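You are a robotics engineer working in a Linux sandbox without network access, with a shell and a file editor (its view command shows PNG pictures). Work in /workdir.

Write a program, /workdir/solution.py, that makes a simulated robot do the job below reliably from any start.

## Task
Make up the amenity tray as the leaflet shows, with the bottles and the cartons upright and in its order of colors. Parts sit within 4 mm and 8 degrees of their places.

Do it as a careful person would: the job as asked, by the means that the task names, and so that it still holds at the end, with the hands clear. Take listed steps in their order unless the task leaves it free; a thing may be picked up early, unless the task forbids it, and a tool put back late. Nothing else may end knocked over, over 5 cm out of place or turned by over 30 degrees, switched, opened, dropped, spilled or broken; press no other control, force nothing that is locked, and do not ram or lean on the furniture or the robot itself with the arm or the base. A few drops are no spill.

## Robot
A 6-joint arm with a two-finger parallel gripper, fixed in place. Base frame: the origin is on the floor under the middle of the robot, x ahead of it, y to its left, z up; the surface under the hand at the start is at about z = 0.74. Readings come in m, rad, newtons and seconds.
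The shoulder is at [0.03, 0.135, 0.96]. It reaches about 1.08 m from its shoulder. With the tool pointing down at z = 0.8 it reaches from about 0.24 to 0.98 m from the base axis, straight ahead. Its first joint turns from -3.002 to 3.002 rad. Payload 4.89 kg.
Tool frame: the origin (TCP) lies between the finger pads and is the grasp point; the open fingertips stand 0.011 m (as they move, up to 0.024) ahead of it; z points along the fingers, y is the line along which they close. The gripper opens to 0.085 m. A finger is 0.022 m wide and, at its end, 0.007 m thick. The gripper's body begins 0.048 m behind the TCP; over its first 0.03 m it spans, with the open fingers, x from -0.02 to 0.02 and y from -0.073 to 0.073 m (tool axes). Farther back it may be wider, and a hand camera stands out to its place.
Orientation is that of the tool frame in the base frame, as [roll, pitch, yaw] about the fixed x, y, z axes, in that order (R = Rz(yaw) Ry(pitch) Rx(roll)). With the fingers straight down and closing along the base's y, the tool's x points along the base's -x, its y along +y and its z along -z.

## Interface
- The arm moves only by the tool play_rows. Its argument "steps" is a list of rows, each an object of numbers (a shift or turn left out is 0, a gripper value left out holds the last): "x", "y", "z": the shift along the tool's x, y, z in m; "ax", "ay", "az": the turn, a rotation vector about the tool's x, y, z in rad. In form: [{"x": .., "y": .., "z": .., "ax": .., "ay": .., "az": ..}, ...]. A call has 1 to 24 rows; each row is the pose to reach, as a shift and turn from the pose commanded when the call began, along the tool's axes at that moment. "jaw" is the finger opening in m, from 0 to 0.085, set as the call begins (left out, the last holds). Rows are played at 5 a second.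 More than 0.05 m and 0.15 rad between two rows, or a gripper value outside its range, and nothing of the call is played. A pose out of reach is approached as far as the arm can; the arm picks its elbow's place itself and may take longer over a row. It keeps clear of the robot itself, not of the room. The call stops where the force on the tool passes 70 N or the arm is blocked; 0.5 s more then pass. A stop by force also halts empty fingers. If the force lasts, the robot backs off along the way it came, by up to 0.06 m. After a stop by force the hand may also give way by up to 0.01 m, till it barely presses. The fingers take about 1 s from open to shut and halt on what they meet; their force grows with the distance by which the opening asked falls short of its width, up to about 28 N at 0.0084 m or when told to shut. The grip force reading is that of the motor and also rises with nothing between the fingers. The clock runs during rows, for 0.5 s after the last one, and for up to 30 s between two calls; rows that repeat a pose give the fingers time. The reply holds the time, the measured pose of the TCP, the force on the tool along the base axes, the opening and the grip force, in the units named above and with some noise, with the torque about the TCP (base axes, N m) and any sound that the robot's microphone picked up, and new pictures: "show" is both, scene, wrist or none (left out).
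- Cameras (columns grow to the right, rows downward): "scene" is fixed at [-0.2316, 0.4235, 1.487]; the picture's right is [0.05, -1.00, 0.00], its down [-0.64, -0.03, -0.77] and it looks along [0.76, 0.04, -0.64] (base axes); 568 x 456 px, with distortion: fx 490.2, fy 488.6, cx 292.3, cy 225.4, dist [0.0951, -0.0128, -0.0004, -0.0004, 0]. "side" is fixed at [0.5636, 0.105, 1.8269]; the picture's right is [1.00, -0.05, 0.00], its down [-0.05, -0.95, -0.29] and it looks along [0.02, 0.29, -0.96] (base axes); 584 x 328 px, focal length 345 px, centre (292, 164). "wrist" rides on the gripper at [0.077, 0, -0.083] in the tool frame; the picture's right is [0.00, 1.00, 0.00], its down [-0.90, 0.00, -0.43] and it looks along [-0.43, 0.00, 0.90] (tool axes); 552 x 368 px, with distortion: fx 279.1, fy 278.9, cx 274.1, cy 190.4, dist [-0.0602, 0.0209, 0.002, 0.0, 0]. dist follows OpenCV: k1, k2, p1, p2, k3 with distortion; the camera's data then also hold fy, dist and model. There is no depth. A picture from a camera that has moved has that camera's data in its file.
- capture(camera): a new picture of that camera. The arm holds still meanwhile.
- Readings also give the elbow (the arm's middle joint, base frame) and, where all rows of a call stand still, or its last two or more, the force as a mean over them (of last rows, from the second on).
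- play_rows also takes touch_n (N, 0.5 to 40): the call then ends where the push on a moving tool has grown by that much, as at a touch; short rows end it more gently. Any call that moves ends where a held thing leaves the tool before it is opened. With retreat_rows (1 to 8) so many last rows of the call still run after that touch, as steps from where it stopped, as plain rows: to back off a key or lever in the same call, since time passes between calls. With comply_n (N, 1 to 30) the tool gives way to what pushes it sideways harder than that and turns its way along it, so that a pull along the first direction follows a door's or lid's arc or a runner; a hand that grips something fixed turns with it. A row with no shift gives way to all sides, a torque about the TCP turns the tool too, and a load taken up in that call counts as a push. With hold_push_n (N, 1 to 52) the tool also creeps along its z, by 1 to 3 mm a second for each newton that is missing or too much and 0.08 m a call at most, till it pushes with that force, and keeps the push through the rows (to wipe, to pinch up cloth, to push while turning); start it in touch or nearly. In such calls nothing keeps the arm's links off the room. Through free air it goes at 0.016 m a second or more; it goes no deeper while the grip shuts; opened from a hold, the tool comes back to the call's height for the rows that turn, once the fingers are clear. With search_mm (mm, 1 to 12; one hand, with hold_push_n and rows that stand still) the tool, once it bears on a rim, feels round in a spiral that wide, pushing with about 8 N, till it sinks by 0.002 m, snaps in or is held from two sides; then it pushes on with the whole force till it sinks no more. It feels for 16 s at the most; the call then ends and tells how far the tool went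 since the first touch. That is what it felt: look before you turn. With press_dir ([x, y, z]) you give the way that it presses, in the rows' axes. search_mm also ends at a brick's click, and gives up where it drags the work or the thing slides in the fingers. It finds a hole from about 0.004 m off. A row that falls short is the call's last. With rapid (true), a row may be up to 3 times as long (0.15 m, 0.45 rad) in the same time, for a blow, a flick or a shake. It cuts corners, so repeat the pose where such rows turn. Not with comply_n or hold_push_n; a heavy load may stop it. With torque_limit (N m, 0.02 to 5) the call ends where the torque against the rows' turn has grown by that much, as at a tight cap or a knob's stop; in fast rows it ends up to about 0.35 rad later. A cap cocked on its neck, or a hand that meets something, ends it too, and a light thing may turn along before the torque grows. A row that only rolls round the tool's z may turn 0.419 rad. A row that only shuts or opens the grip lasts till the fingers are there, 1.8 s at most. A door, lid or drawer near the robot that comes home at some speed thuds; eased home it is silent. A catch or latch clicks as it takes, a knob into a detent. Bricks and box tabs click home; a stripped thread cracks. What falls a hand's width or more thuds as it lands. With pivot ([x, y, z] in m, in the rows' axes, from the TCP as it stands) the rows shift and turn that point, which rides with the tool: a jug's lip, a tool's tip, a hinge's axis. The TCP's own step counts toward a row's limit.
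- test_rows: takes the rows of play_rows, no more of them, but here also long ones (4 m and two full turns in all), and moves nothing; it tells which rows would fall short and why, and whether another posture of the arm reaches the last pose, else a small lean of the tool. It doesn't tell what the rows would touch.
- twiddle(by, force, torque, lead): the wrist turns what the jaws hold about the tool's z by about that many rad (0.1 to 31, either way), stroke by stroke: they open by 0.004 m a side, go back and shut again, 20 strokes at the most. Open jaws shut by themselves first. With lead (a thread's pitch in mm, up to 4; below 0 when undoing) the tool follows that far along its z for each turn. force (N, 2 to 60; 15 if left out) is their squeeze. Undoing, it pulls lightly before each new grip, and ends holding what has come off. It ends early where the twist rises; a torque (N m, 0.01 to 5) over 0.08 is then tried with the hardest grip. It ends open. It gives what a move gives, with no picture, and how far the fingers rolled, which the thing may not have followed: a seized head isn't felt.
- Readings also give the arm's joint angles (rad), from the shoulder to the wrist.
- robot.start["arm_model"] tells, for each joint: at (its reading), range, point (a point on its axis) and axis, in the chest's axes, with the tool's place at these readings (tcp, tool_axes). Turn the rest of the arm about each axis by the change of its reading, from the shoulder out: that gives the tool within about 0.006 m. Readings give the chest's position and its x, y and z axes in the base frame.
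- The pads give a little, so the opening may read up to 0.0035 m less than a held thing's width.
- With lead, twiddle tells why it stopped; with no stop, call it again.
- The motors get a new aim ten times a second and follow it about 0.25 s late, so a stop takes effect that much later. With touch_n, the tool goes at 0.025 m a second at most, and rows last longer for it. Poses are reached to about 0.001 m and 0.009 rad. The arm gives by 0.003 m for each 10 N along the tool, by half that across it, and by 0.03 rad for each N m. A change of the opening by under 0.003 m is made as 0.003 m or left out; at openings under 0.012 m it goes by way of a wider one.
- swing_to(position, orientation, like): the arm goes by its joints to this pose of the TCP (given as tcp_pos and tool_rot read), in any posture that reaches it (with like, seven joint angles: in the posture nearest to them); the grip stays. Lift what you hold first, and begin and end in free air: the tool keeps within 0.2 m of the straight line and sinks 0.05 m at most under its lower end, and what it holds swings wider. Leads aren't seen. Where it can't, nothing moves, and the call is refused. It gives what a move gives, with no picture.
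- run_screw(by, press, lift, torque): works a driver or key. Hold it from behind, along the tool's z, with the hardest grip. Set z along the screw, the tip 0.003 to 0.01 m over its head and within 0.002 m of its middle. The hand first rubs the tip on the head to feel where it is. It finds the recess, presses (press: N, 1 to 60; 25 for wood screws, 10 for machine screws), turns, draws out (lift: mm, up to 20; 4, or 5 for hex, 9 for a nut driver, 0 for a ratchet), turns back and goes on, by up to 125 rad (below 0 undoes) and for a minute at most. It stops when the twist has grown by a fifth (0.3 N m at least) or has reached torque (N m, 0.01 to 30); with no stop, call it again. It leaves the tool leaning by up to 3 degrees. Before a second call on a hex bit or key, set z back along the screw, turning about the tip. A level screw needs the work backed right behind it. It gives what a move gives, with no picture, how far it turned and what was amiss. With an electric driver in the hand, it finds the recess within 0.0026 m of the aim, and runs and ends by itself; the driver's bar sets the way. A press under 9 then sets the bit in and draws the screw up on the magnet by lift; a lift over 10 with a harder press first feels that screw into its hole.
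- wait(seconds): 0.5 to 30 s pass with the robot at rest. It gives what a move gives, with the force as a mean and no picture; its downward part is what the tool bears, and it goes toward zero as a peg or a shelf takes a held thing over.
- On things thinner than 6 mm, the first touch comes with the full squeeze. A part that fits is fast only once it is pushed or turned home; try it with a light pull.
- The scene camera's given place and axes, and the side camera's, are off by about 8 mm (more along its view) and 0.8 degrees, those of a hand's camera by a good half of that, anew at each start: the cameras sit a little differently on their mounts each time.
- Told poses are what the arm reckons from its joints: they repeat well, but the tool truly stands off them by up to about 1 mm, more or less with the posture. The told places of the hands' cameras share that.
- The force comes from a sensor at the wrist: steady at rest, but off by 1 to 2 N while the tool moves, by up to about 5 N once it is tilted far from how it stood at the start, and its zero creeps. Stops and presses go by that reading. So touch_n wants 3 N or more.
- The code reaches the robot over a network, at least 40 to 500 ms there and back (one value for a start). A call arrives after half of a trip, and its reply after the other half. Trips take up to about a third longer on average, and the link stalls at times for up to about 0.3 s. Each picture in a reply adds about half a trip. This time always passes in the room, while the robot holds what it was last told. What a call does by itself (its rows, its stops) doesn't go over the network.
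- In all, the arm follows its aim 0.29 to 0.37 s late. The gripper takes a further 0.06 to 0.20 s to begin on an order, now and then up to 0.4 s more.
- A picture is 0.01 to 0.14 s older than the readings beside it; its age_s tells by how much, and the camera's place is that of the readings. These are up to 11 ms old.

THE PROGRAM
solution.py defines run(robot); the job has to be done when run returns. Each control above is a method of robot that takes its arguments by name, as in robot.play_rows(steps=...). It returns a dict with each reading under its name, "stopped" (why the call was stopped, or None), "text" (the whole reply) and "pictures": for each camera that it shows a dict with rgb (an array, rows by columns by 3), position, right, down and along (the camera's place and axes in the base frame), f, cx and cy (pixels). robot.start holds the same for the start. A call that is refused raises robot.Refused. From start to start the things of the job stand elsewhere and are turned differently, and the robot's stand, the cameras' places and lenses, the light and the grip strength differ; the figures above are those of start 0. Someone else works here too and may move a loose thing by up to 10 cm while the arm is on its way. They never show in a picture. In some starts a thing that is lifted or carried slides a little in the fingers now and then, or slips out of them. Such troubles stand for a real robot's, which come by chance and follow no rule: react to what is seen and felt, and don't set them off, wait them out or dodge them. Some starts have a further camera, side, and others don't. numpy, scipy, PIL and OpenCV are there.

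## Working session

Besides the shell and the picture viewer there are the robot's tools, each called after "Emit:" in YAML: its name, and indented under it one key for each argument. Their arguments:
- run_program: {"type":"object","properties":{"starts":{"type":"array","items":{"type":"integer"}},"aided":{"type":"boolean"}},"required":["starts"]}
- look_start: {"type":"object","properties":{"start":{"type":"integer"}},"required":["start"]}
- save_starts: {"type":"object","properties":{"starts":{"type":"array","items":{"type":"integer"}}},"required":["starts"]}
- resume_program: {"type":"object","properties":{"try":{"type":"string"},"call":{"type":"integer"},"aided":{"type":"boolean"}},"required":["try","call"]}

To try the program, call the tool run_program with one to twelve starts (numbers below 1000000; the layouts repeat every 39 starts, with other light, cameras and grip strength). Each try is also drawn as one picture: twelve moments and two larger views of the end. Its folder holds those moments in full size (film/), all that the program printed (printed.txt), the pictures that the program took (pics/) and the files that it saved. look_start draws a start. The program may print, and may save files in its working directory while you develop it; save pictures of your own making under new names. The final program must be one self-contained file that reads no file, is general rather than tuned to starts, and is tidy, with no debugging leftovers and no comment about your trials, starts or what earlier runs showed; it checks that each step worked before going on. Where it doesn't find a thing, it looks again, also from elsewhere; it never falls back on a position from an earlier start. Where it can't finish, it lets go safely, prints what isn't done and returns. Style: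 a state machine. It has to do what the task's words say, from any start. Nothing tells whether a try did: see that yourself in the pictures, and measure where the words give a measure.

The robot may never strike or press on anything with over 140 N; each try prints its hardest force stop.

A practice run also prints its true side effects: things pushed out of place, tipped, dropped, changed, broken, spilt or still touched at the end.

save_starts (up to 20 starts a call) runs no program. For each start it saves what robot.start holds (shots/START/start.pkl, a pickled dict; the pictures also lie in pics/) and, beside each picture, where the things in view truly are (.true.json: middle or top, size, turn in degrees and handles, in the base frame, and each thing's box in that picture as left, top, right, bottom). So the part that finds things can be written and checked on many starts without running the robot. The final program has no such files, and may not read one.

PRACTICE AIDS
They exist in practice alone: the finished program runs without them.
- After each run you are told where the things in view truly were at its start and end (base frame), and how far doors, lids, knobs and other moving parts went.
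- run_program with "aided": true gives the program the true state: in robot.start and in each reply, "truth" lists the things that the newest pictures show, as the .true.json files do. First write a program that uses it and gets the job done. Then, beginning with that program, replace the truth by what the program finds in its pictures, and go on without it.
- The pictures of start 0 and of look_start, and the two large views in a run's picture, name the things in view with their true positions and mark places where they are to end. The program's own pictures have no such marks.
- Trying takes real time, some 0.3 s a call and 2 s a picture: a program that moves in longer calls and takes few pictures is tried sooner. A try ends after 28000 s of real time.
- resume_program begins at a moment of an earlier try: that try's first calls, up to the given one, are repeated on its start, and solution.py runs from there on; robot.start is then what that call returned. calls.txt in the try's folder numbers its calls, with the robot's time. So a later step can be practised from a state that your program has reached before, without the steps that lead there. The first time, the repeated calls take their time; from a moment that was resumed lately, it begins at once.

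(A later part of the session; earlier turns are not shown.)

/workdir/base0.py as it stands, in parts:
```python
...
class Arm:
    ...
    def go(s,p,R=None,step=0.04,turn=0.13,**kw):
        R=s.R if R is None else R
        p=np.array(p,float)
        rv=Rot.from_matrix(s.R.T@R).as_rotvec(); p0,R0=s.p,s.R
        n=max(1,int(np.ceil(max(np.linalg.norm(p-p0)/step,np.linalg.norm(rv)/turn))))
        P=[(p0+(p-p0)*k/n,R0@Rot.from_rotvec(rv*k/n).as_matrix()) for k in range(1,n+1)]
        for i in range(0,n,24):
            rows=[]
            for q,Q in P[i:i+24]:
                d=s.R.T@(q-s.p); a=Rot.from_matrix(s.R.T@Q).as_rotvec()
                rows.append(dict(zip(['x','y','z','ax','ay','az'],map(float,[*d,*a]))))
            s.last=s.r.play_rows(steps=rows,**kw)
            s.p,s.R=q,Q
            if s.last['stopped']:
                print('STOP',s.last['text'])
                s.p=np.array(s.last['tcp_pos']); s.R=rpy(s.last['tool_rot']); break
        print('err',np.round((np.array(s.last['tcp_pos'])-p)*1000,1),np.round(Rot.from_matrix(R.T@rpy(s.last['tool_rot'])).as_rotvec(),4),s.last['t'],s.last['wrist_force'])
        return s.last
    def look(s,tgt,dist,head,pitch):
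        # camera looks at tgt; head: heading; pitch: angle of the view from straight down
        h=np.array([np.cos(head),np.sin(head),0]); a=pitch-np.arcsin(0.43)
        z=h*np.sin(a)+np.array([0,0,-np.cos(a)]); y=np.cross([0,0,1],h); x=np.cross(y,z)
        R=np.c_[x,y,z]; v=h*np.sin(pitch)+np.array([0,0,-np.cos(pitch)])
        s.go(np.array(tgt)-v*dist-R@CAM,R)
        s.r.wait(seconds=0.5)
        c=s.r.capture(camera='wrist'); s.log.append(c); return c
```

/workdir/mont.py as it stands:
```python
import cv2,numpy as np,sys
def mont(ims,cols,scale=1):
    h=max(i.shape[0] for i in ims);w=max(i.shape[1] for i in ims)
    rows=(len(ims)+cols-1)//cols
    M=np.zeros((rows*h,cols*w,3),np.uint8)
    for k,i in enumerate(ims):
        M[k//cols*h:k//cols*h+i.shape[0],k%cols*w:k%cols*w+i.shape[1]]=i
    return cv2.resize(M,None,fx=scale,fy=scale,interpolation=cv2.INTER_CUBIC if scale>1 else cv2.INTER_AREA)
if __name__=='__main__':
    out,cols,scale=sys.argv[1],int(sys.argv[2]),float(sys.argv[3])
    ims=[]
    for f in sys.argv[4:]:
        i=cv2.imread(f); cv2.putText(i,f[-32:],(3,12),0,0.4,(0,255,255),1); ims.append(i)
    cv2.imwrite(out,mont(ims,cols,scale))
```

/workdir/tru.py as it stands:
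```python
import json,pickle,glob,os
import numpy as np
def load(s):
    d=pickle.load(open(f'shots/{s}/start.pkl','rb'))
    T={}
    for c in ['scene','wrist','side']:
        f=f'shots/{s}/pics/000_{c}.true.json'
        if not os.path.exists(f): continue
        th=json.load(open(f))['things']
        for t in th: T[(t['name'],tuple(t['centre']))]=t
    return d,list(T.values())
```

View /workdir/v/a.png

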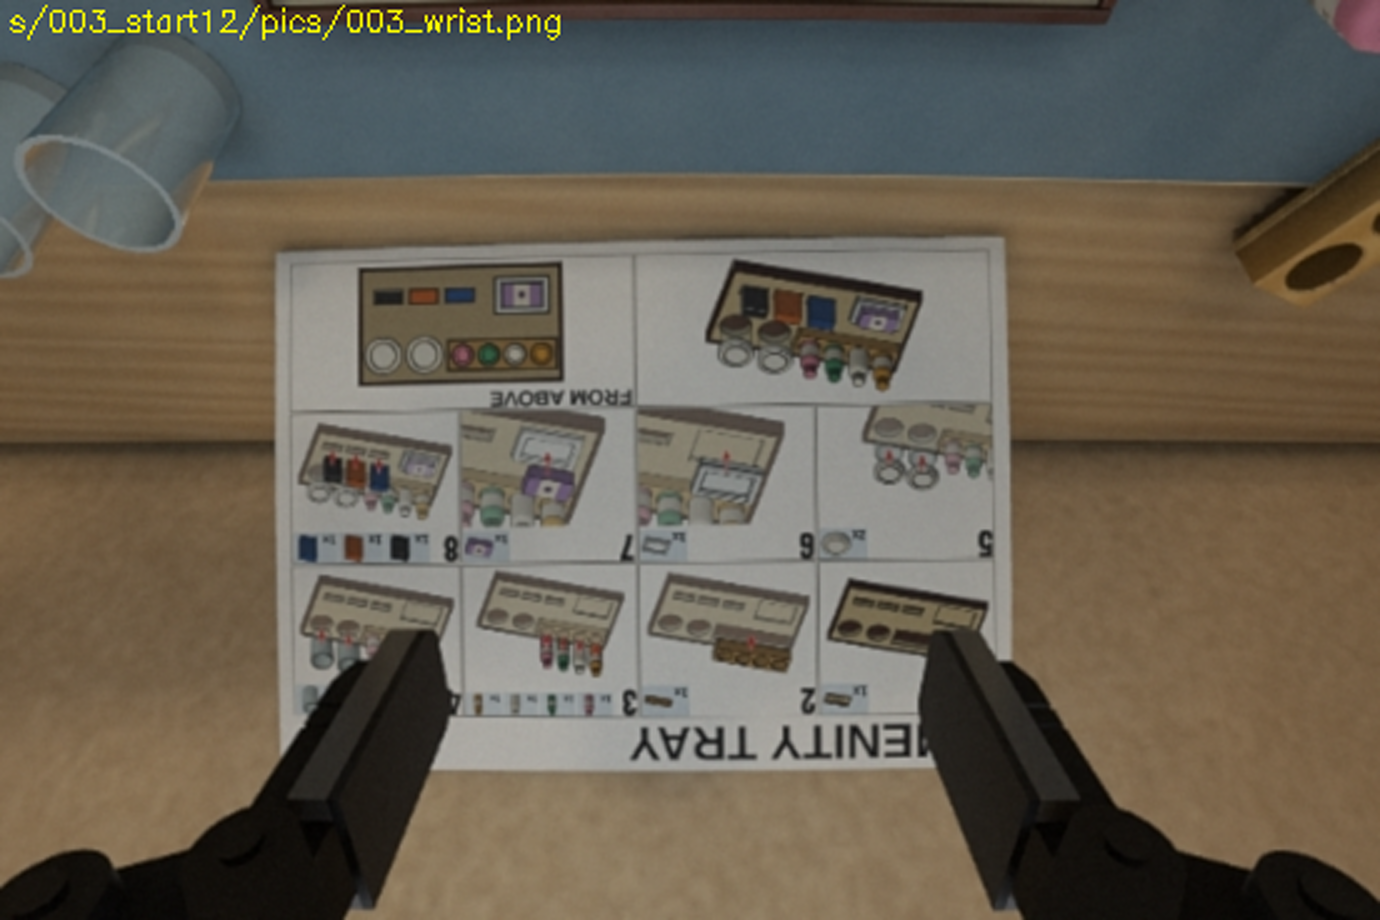

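View /workdir/v/b.png

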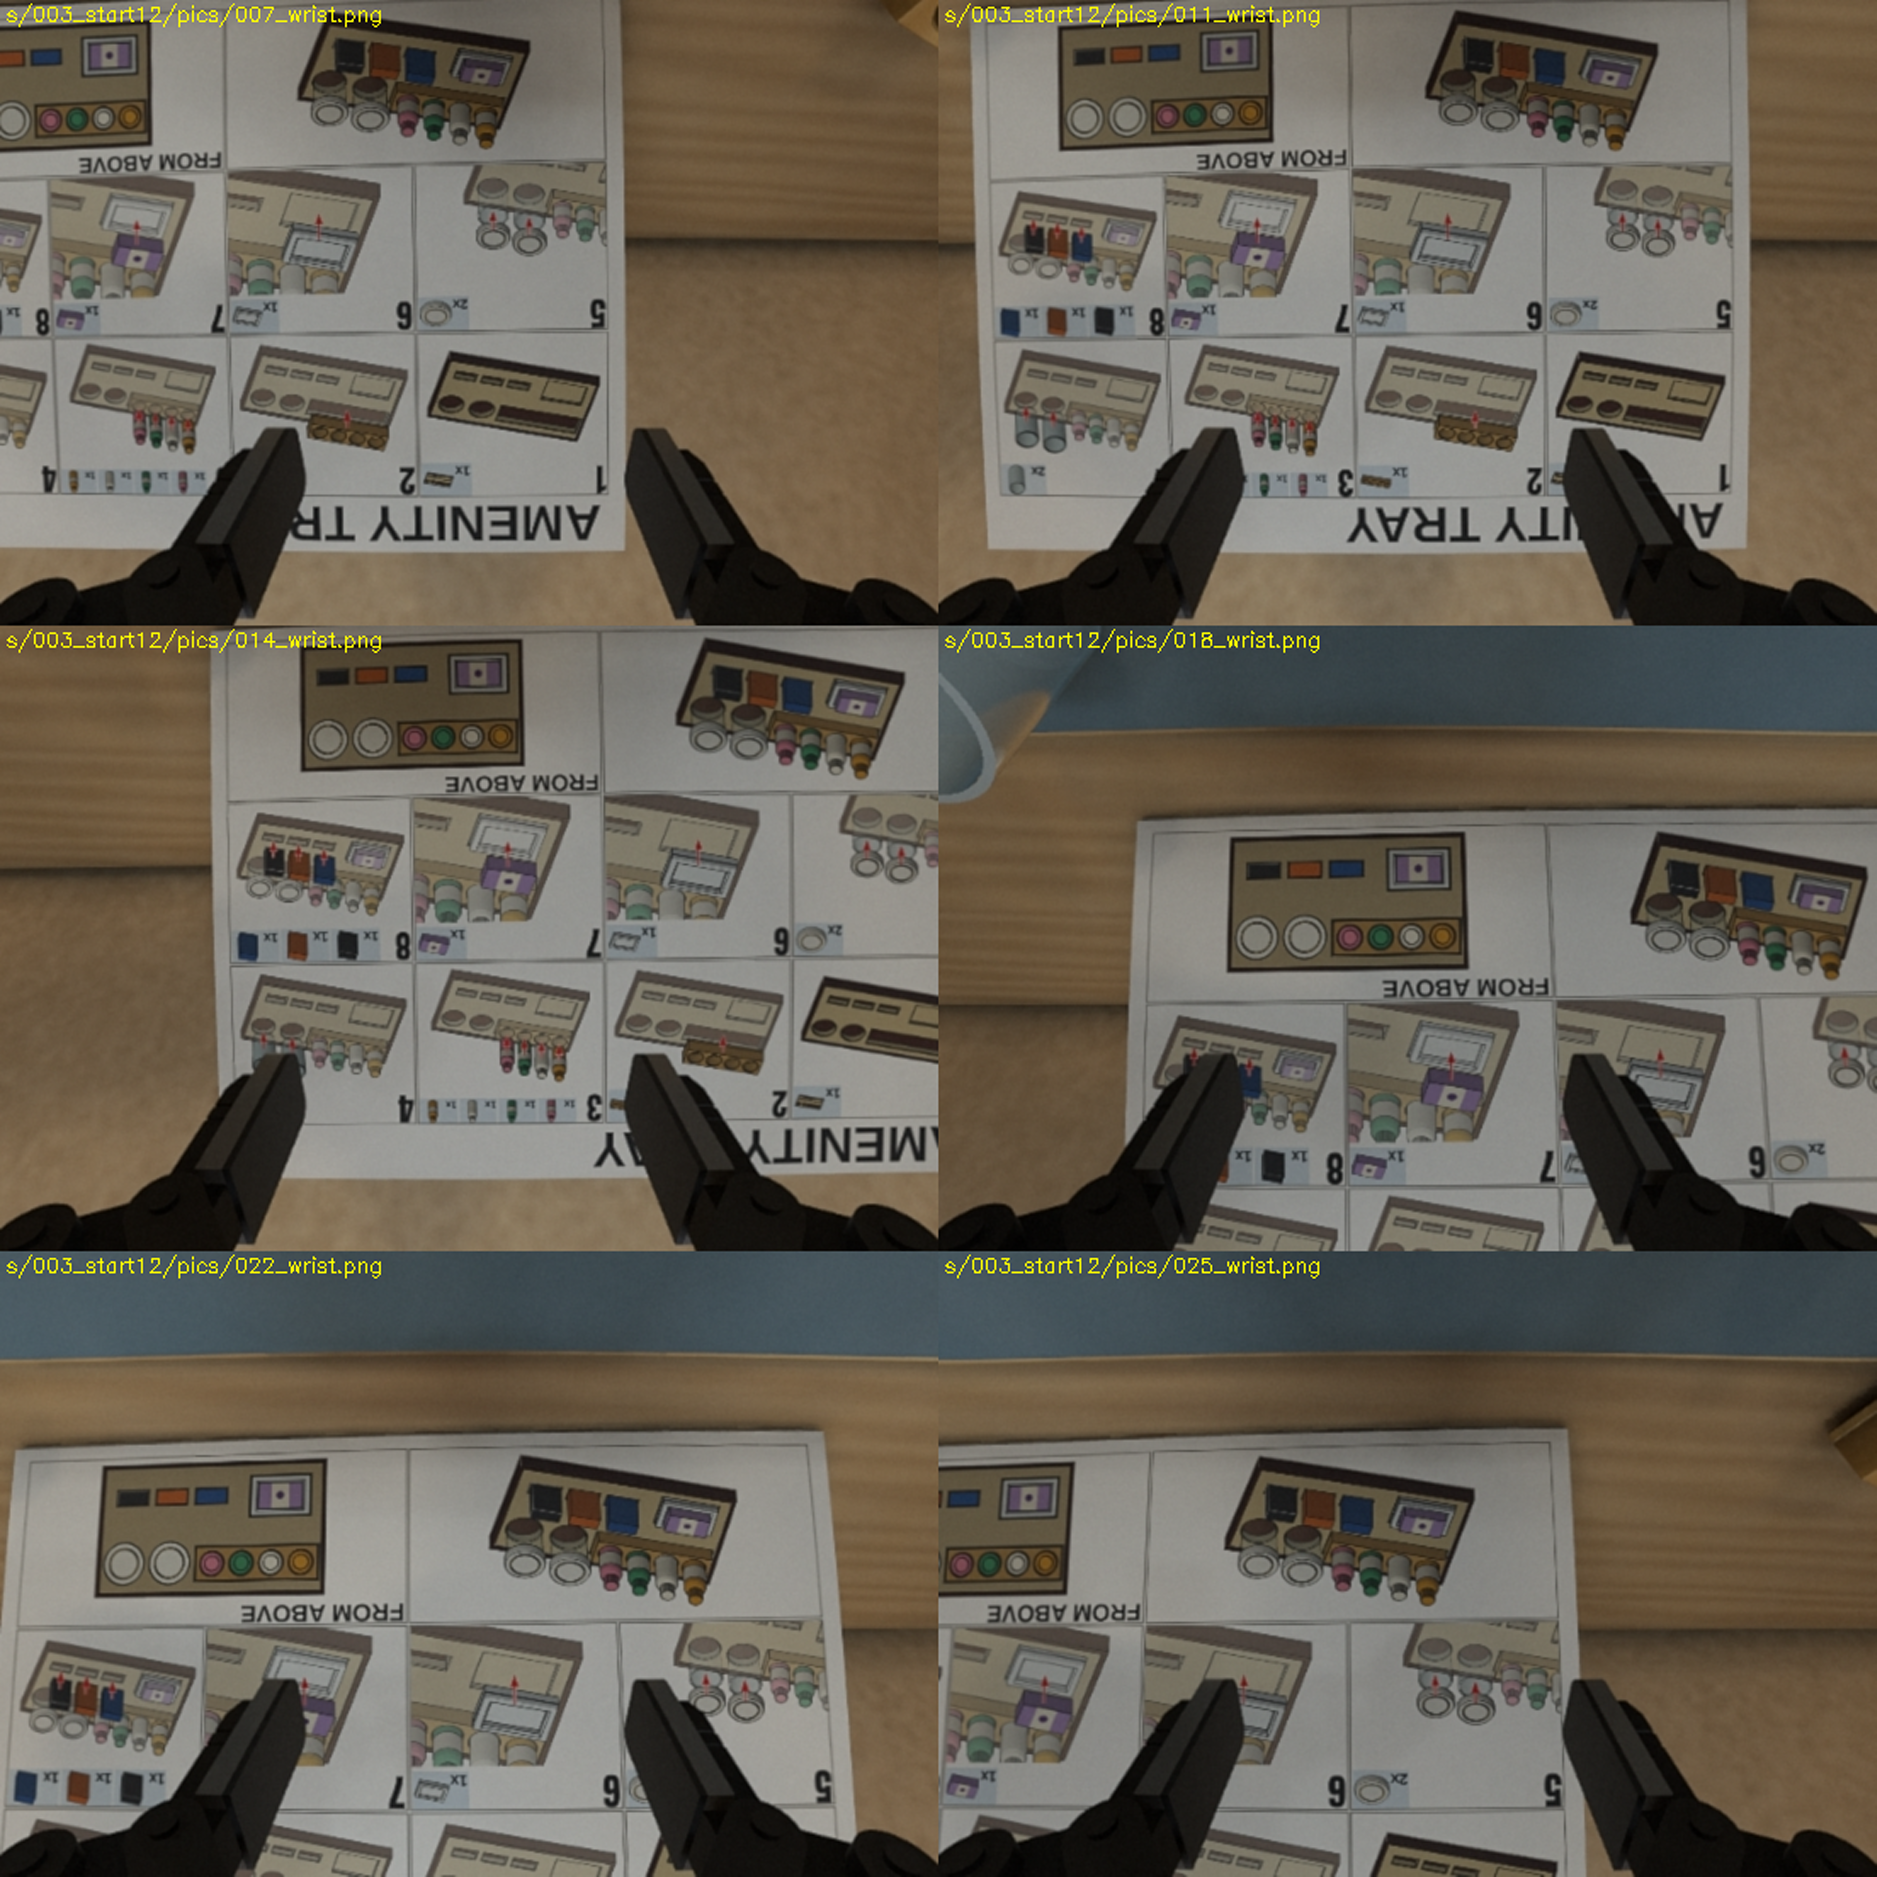

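View /workdir/runs/003_start12/film.png

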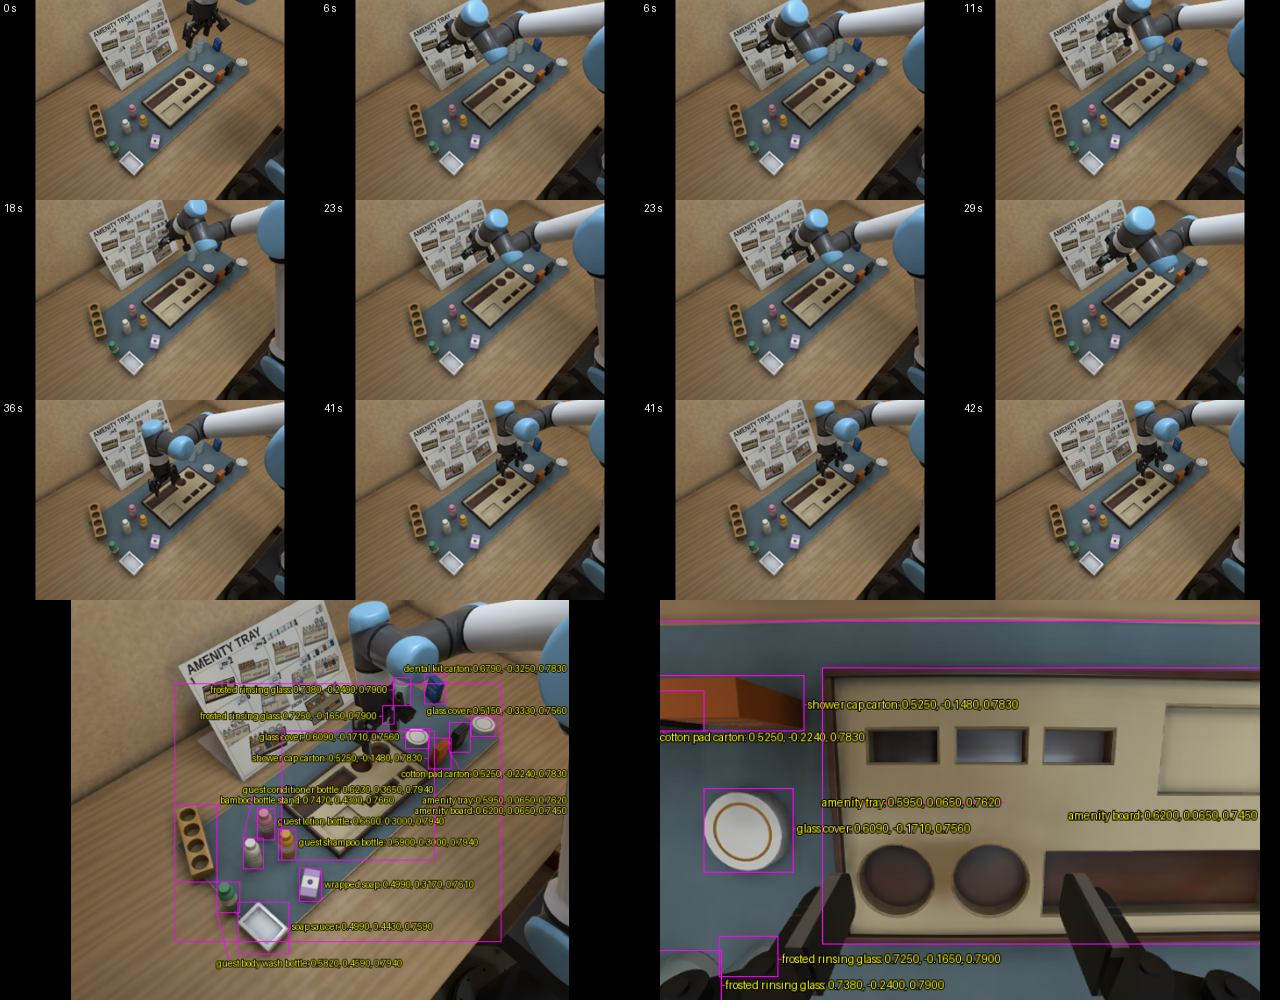

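```bash
cd /workdir; python3 mont.py v/a.png 2 1.5 runs/003_start12/pics/03[048]_wrist.png
cat >> tru.py <<'E'
def frame(s,T):
    tr=[t for t in T if 'tray' in t['name']]
    if not tr: return None
    return np.array(tr[0]['centre'][:2]),np.radians(tr[0]['yaw'])
E
cat > plot.py <<'E'
from tru import *
import cv2
from mont import mont
col={'stand':(40,120,170),'shampoo':(0,170,255),'conditioner':(255,255,255),'wash':(60,200,60),'lotion':(200,130,255),'saucer':(220,220,220),'wrapped':(220,100,170),'rinsing':(255,255,100),'cover':(200,255,255),'dental':(255,60,0),'shower':(0,100,255),'cotton':(0,0,0),'tray':(150,190,200),'board':(130,100,60)}
ims=[]
for s in range(39):
    d,T=load(s); F=frame(s,T)
    if F is None: continue
    o,a=F; R=np.array([[np.cos(a),np.sin(a)],[-np.sin(a),np.cos(a)]])
    k=400; im=np.full((230,470,3),90,np.uint8)
    px=lambda p:(np.array(p)*[k,-k]+[235,125])
    for t in sorted(T,key=lambda t:t['centre'][2]):
        c=[v for n,v in col.items() if n in t['name']][0]
        p=R@(np.array(t['centre'][:2])-o); y=np.radians(t['yaw'])-a
        L,W,H=t['size']
        if t['tilt']>80: L,W=H,L
        if L==W: cv2.circle(im,tuple(np.int32(px(p)*16)),int(L/2*k*16),c,-1,cv2.LINE_AA,4)
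        else:
            Q=np.array([[np.cos(y),np.sin(y)],[-np.sin(y),np.cos(y)]])
            cv2.fillPoly(im,[np.int32(px(p+np.array([[1,1],[1,-1],[-1,-1],[-1,1]])*[L/2,W/2]@Q)*16)],c,cv2.LINE_AA,4)
        if t['tilt']: cv2.putText(im,str(t['tilt']),tuple(np.int32(px(p))),0,.4,(0,0,255),1)
    b=R@(np.array([0.06,0])-o)
    cv2.putText(im,f'{s} base {b.round(2)}',(2,12),0,.45,(0,255,255),1); ims.append(im)
cv2.imwrite('v/b.png',mont(ims,4))
E
python3 plot.py
```

```text
(no output)
```

View /workdir/v/a.png

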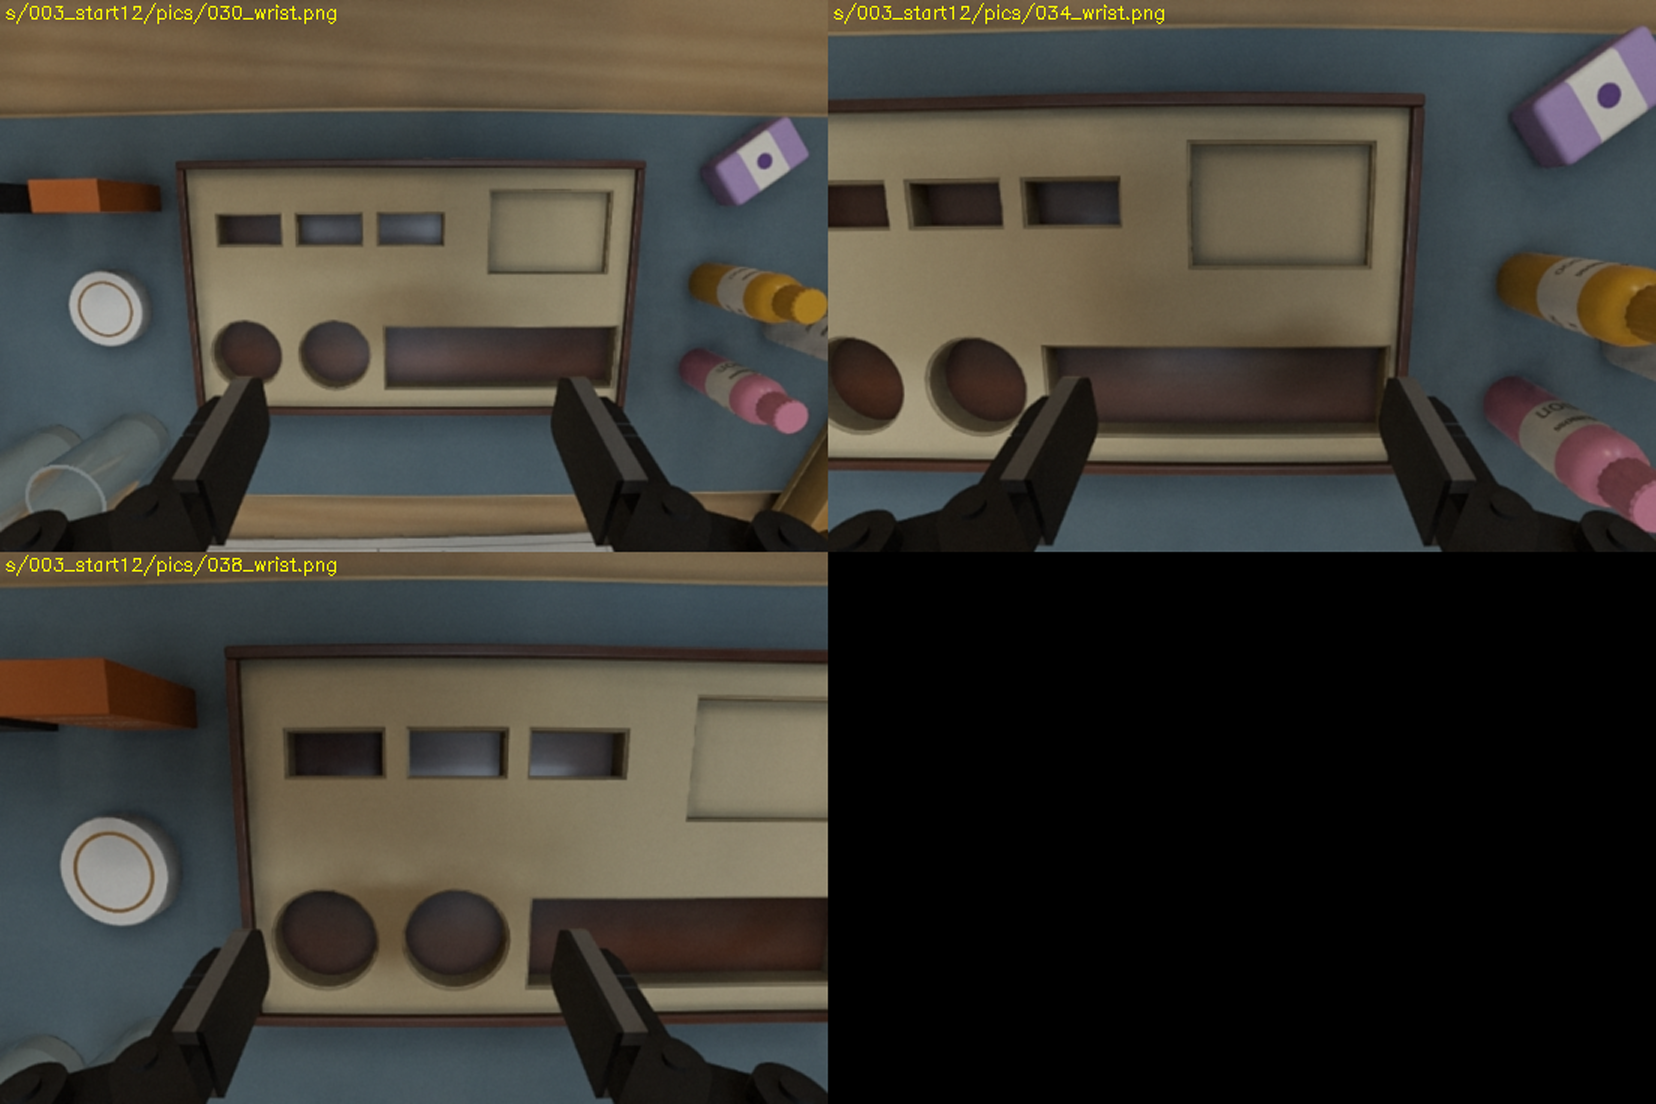

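View /workdir/v/b.png

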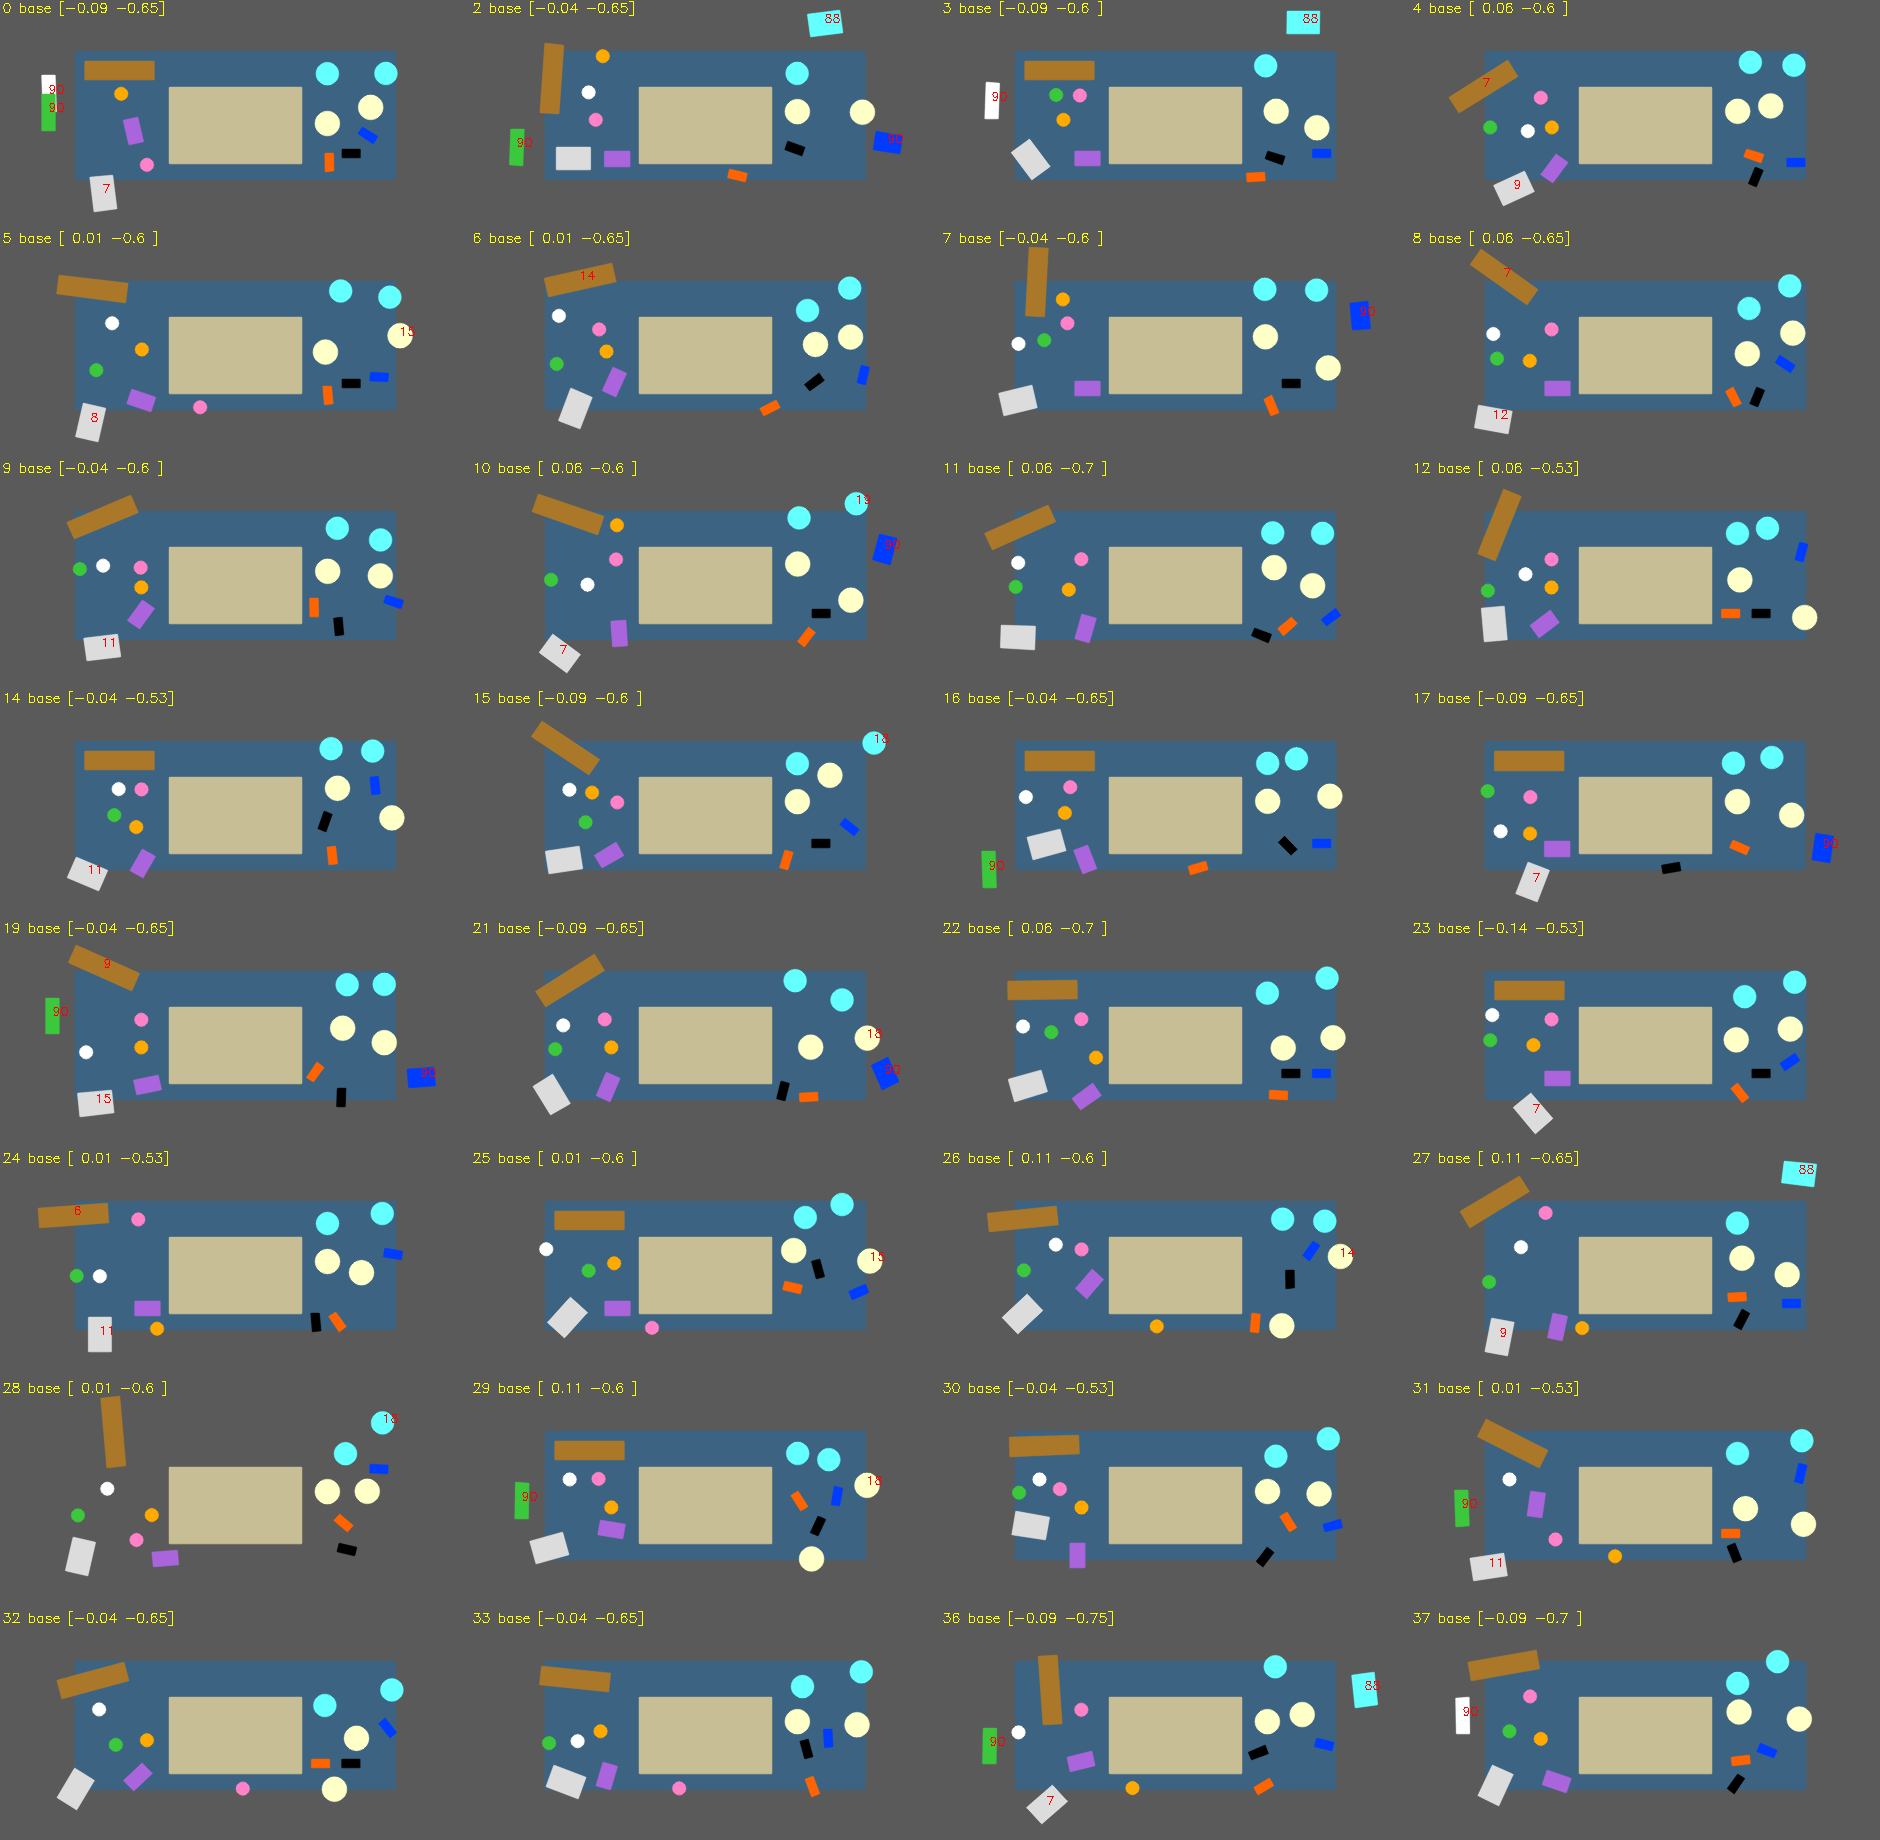

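```bash
cd /workdir
cat base0.py > solution.py; cat >> solution.py <<'E'
def run(robot):
    a=Arm(robot)
    T={}
    for t in robot.start['truth']: T.setdefault(t['name'],[]).append(np.array(t['centre']))
    d=np.radians
    c=np.array([0.595,0.065,0.77])
    for head,pitch,dist,off in [(0,0,.25,(0.03,0)),(0,45,.27,(0.03,0)),(0,-25,.27,(0.03,0)),(80,25,.25,(0,0.03)),(150,25,.25,(-0.03,0)),(60,-10,.22,(0,0)),(-80,25,.25,(0,-0.03)),(-150,10,.25,(-0.03,0)),(-60,45,.25,(0,-0.03)),(0,5,.16,(0.06,.08)),(0,5,.16,(0.06,-.08)),(0,5,.16,(-0.03,-.06)),(0,5,.16,(-0.03,.08))]:
        a.look(c+[*off,0],dist,d(head),d(pitch))
    def up(): a.go([a.p[0],a.p[1],max(a.p[2],0.93)])
    for n,i,views in [('wrapped soap',0,[(0,0,.17),(0,55,.18),(60,55,.18)]),('soap saucer',0,[(0,0,.16),(0,55,.17),(-90,55,.17),(-45,30,.16)]),
        ('guest body wash bottle',0,[(-90,65,.18),(-60,30,.2)]),('bamboo bottle stand',0,[(-22,0,.2),(-100,50,.19),(-60,25,.2)]),
        ('frosted rinsing glass',0,[(0,0,.2),(-60,62,.19),(0,45,.2)]),('shower cap carton',0,[(0,70,.18),(150,55,.2)]),
        ('glass cover',1,[(0,0,.15),(30,60,.16),(90,62,.17)]),('dental kit carton',0,[(75,70,.17),(0,50,.18),(-90,35,.22)])]:
        for h,p,ds in views:
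            up()
            a.look(T[n][i]+[0,0,.1],ds,d(h),d(p),False)
            a.look(T[n][i],ds,d(h),d(p))
    up()
    pickle.dump((robot.start,a.log),open('log.pkl','wb'))
E
python3 - <<'E'
for f in ('base0.py','solution.py'):
    s=open(f).read()
    s=s.replace("def look(s,tgt,dist,head,pitch):","def look(s,tgt,dist,head,pitch,take=True):").replace("        s.r.wait(seconds=0.5)\n","        if not take: return\n        w=s.r.wait(seconds=0.5)\n").replace("s.log.append(c)","s.log.append({**w,**c})").replace("        print('err'","        if 0: print('err'")
    open(f,'w').write(s)
E
```

```text
(no output)
```

Emit:
run_program:
  starts: [12]
  aided: true

```text
start 12: the program ran to its end; ended at 265 s after 155 calls; force stops 0; side effects: none; picture: runs/004_start12/film.png
truly, at the start (base frame, m): bamboo bottle stand middle [0.747, 0.43, 0.766], turned 158.0 degrees; guest shampoo bottle middle [0.59, 0.3, 0.794], turned -90.0 degrees; guest conditioner bottle middle [0.623, 0.365, 0.794], turned -66.0 degrees; guest body wash bottle middle [0.582, 0.459, 0.794], turned 60.0 degrees; guest lotion bottle middle [0.66, 0.3, 0.794], turned -90.0 degrees; soap saucer middle [0.499, 0.443, 0.759], turned 5.0 degrees; wrapped soap middle [0.499, 0.317, 0.761], turned -53.0 degrees; frosted rinsing glass middle [0.725, -0.165, 0.79], turned -90.0 degrees; glass cover middle [0.609, -0.171, 0.756], turned -15.0 degrees; frosted rinsing glass middle [0.738, -0.24, 0.79], turned 90.0 degrees; glass cover middle [0.515, -0.333, 0.756], turned 146.0 degrees; dental kit carton middle [0.679, -0.325, 0.783], turned -15.0 degrees; shower cap carton middle [0.525, -0.148, 0.783], turned -90.0 degrees; cotton pad carton middle [0.525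, -0.224, 0.783], turned -90.0 degrees; amenity tray middle [0.595, 0.065, 0.762], turned -90.0 degrees; amenity board middle [0.62, 0.065, 0.745], turned -90.0 degrees
truly, at the end (base frame, m): bamboo bottle stand middle [0.747, 0.43, 0.766], turned 158.0 degrees; guest shampoo bottle middle [0.59, 0.3, 0.794], turned -90.0 degrees; guest conditioner bottle middle [0.623, 0.365, 0.794], turned -66.0 degrees; guest body wash bottle middle [0.582, 0.459, 0.794], turned 60.0 degrees; guest lotion bottle middle [0.66, 0.3, 0.794], turned -90.0 degrees; soap saucer middle [0.499, 0.443, 0.759], turned 5.0 degrees; wrapped soap middle [0.499, 0.317, 0.761], turned -53.0 degrees; frosted rinsing glass middle [0.725, -0.165, 0.79], turned -90.0 degrees; glass cover middle [0.609, -0.171, 0.756], turned -15.0 degrees; frosted rinsing glass middle [0.738, -0.24, 0.79], turned 90.0 degrees; glass cover middle [0.515, -0.326, 0.756], turned 146.0 degrees; dental kit carton middle [0.679, -0.325, 0.783], turned -15.0 degrees; shower cap carton middle [0.525, -0.148, 0.783], turned -90.0 degrees; cotton pad carton middle [0.525, -0.224, 0.783], turned -92.0 degrees; amenity tray middle [0.595, 0.065, 0.762], turned -90.0 degrees; amenity board middle [0.62, 0.065, 0.745], turned -90.0 degrees
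```

```bash
cd /workdir; d=$(ls -d runs/* | tail -1); f=$(ls $d/pics/*wrist.png); python3 mont.py v/a.png 3 1.1 $(echo $f | cut -d' ' -f15-26);  python3 mont.py v/b.png 3 1.1 $(echo $f | cut -d' ' -f27-38)
```

```text
(no output)
```

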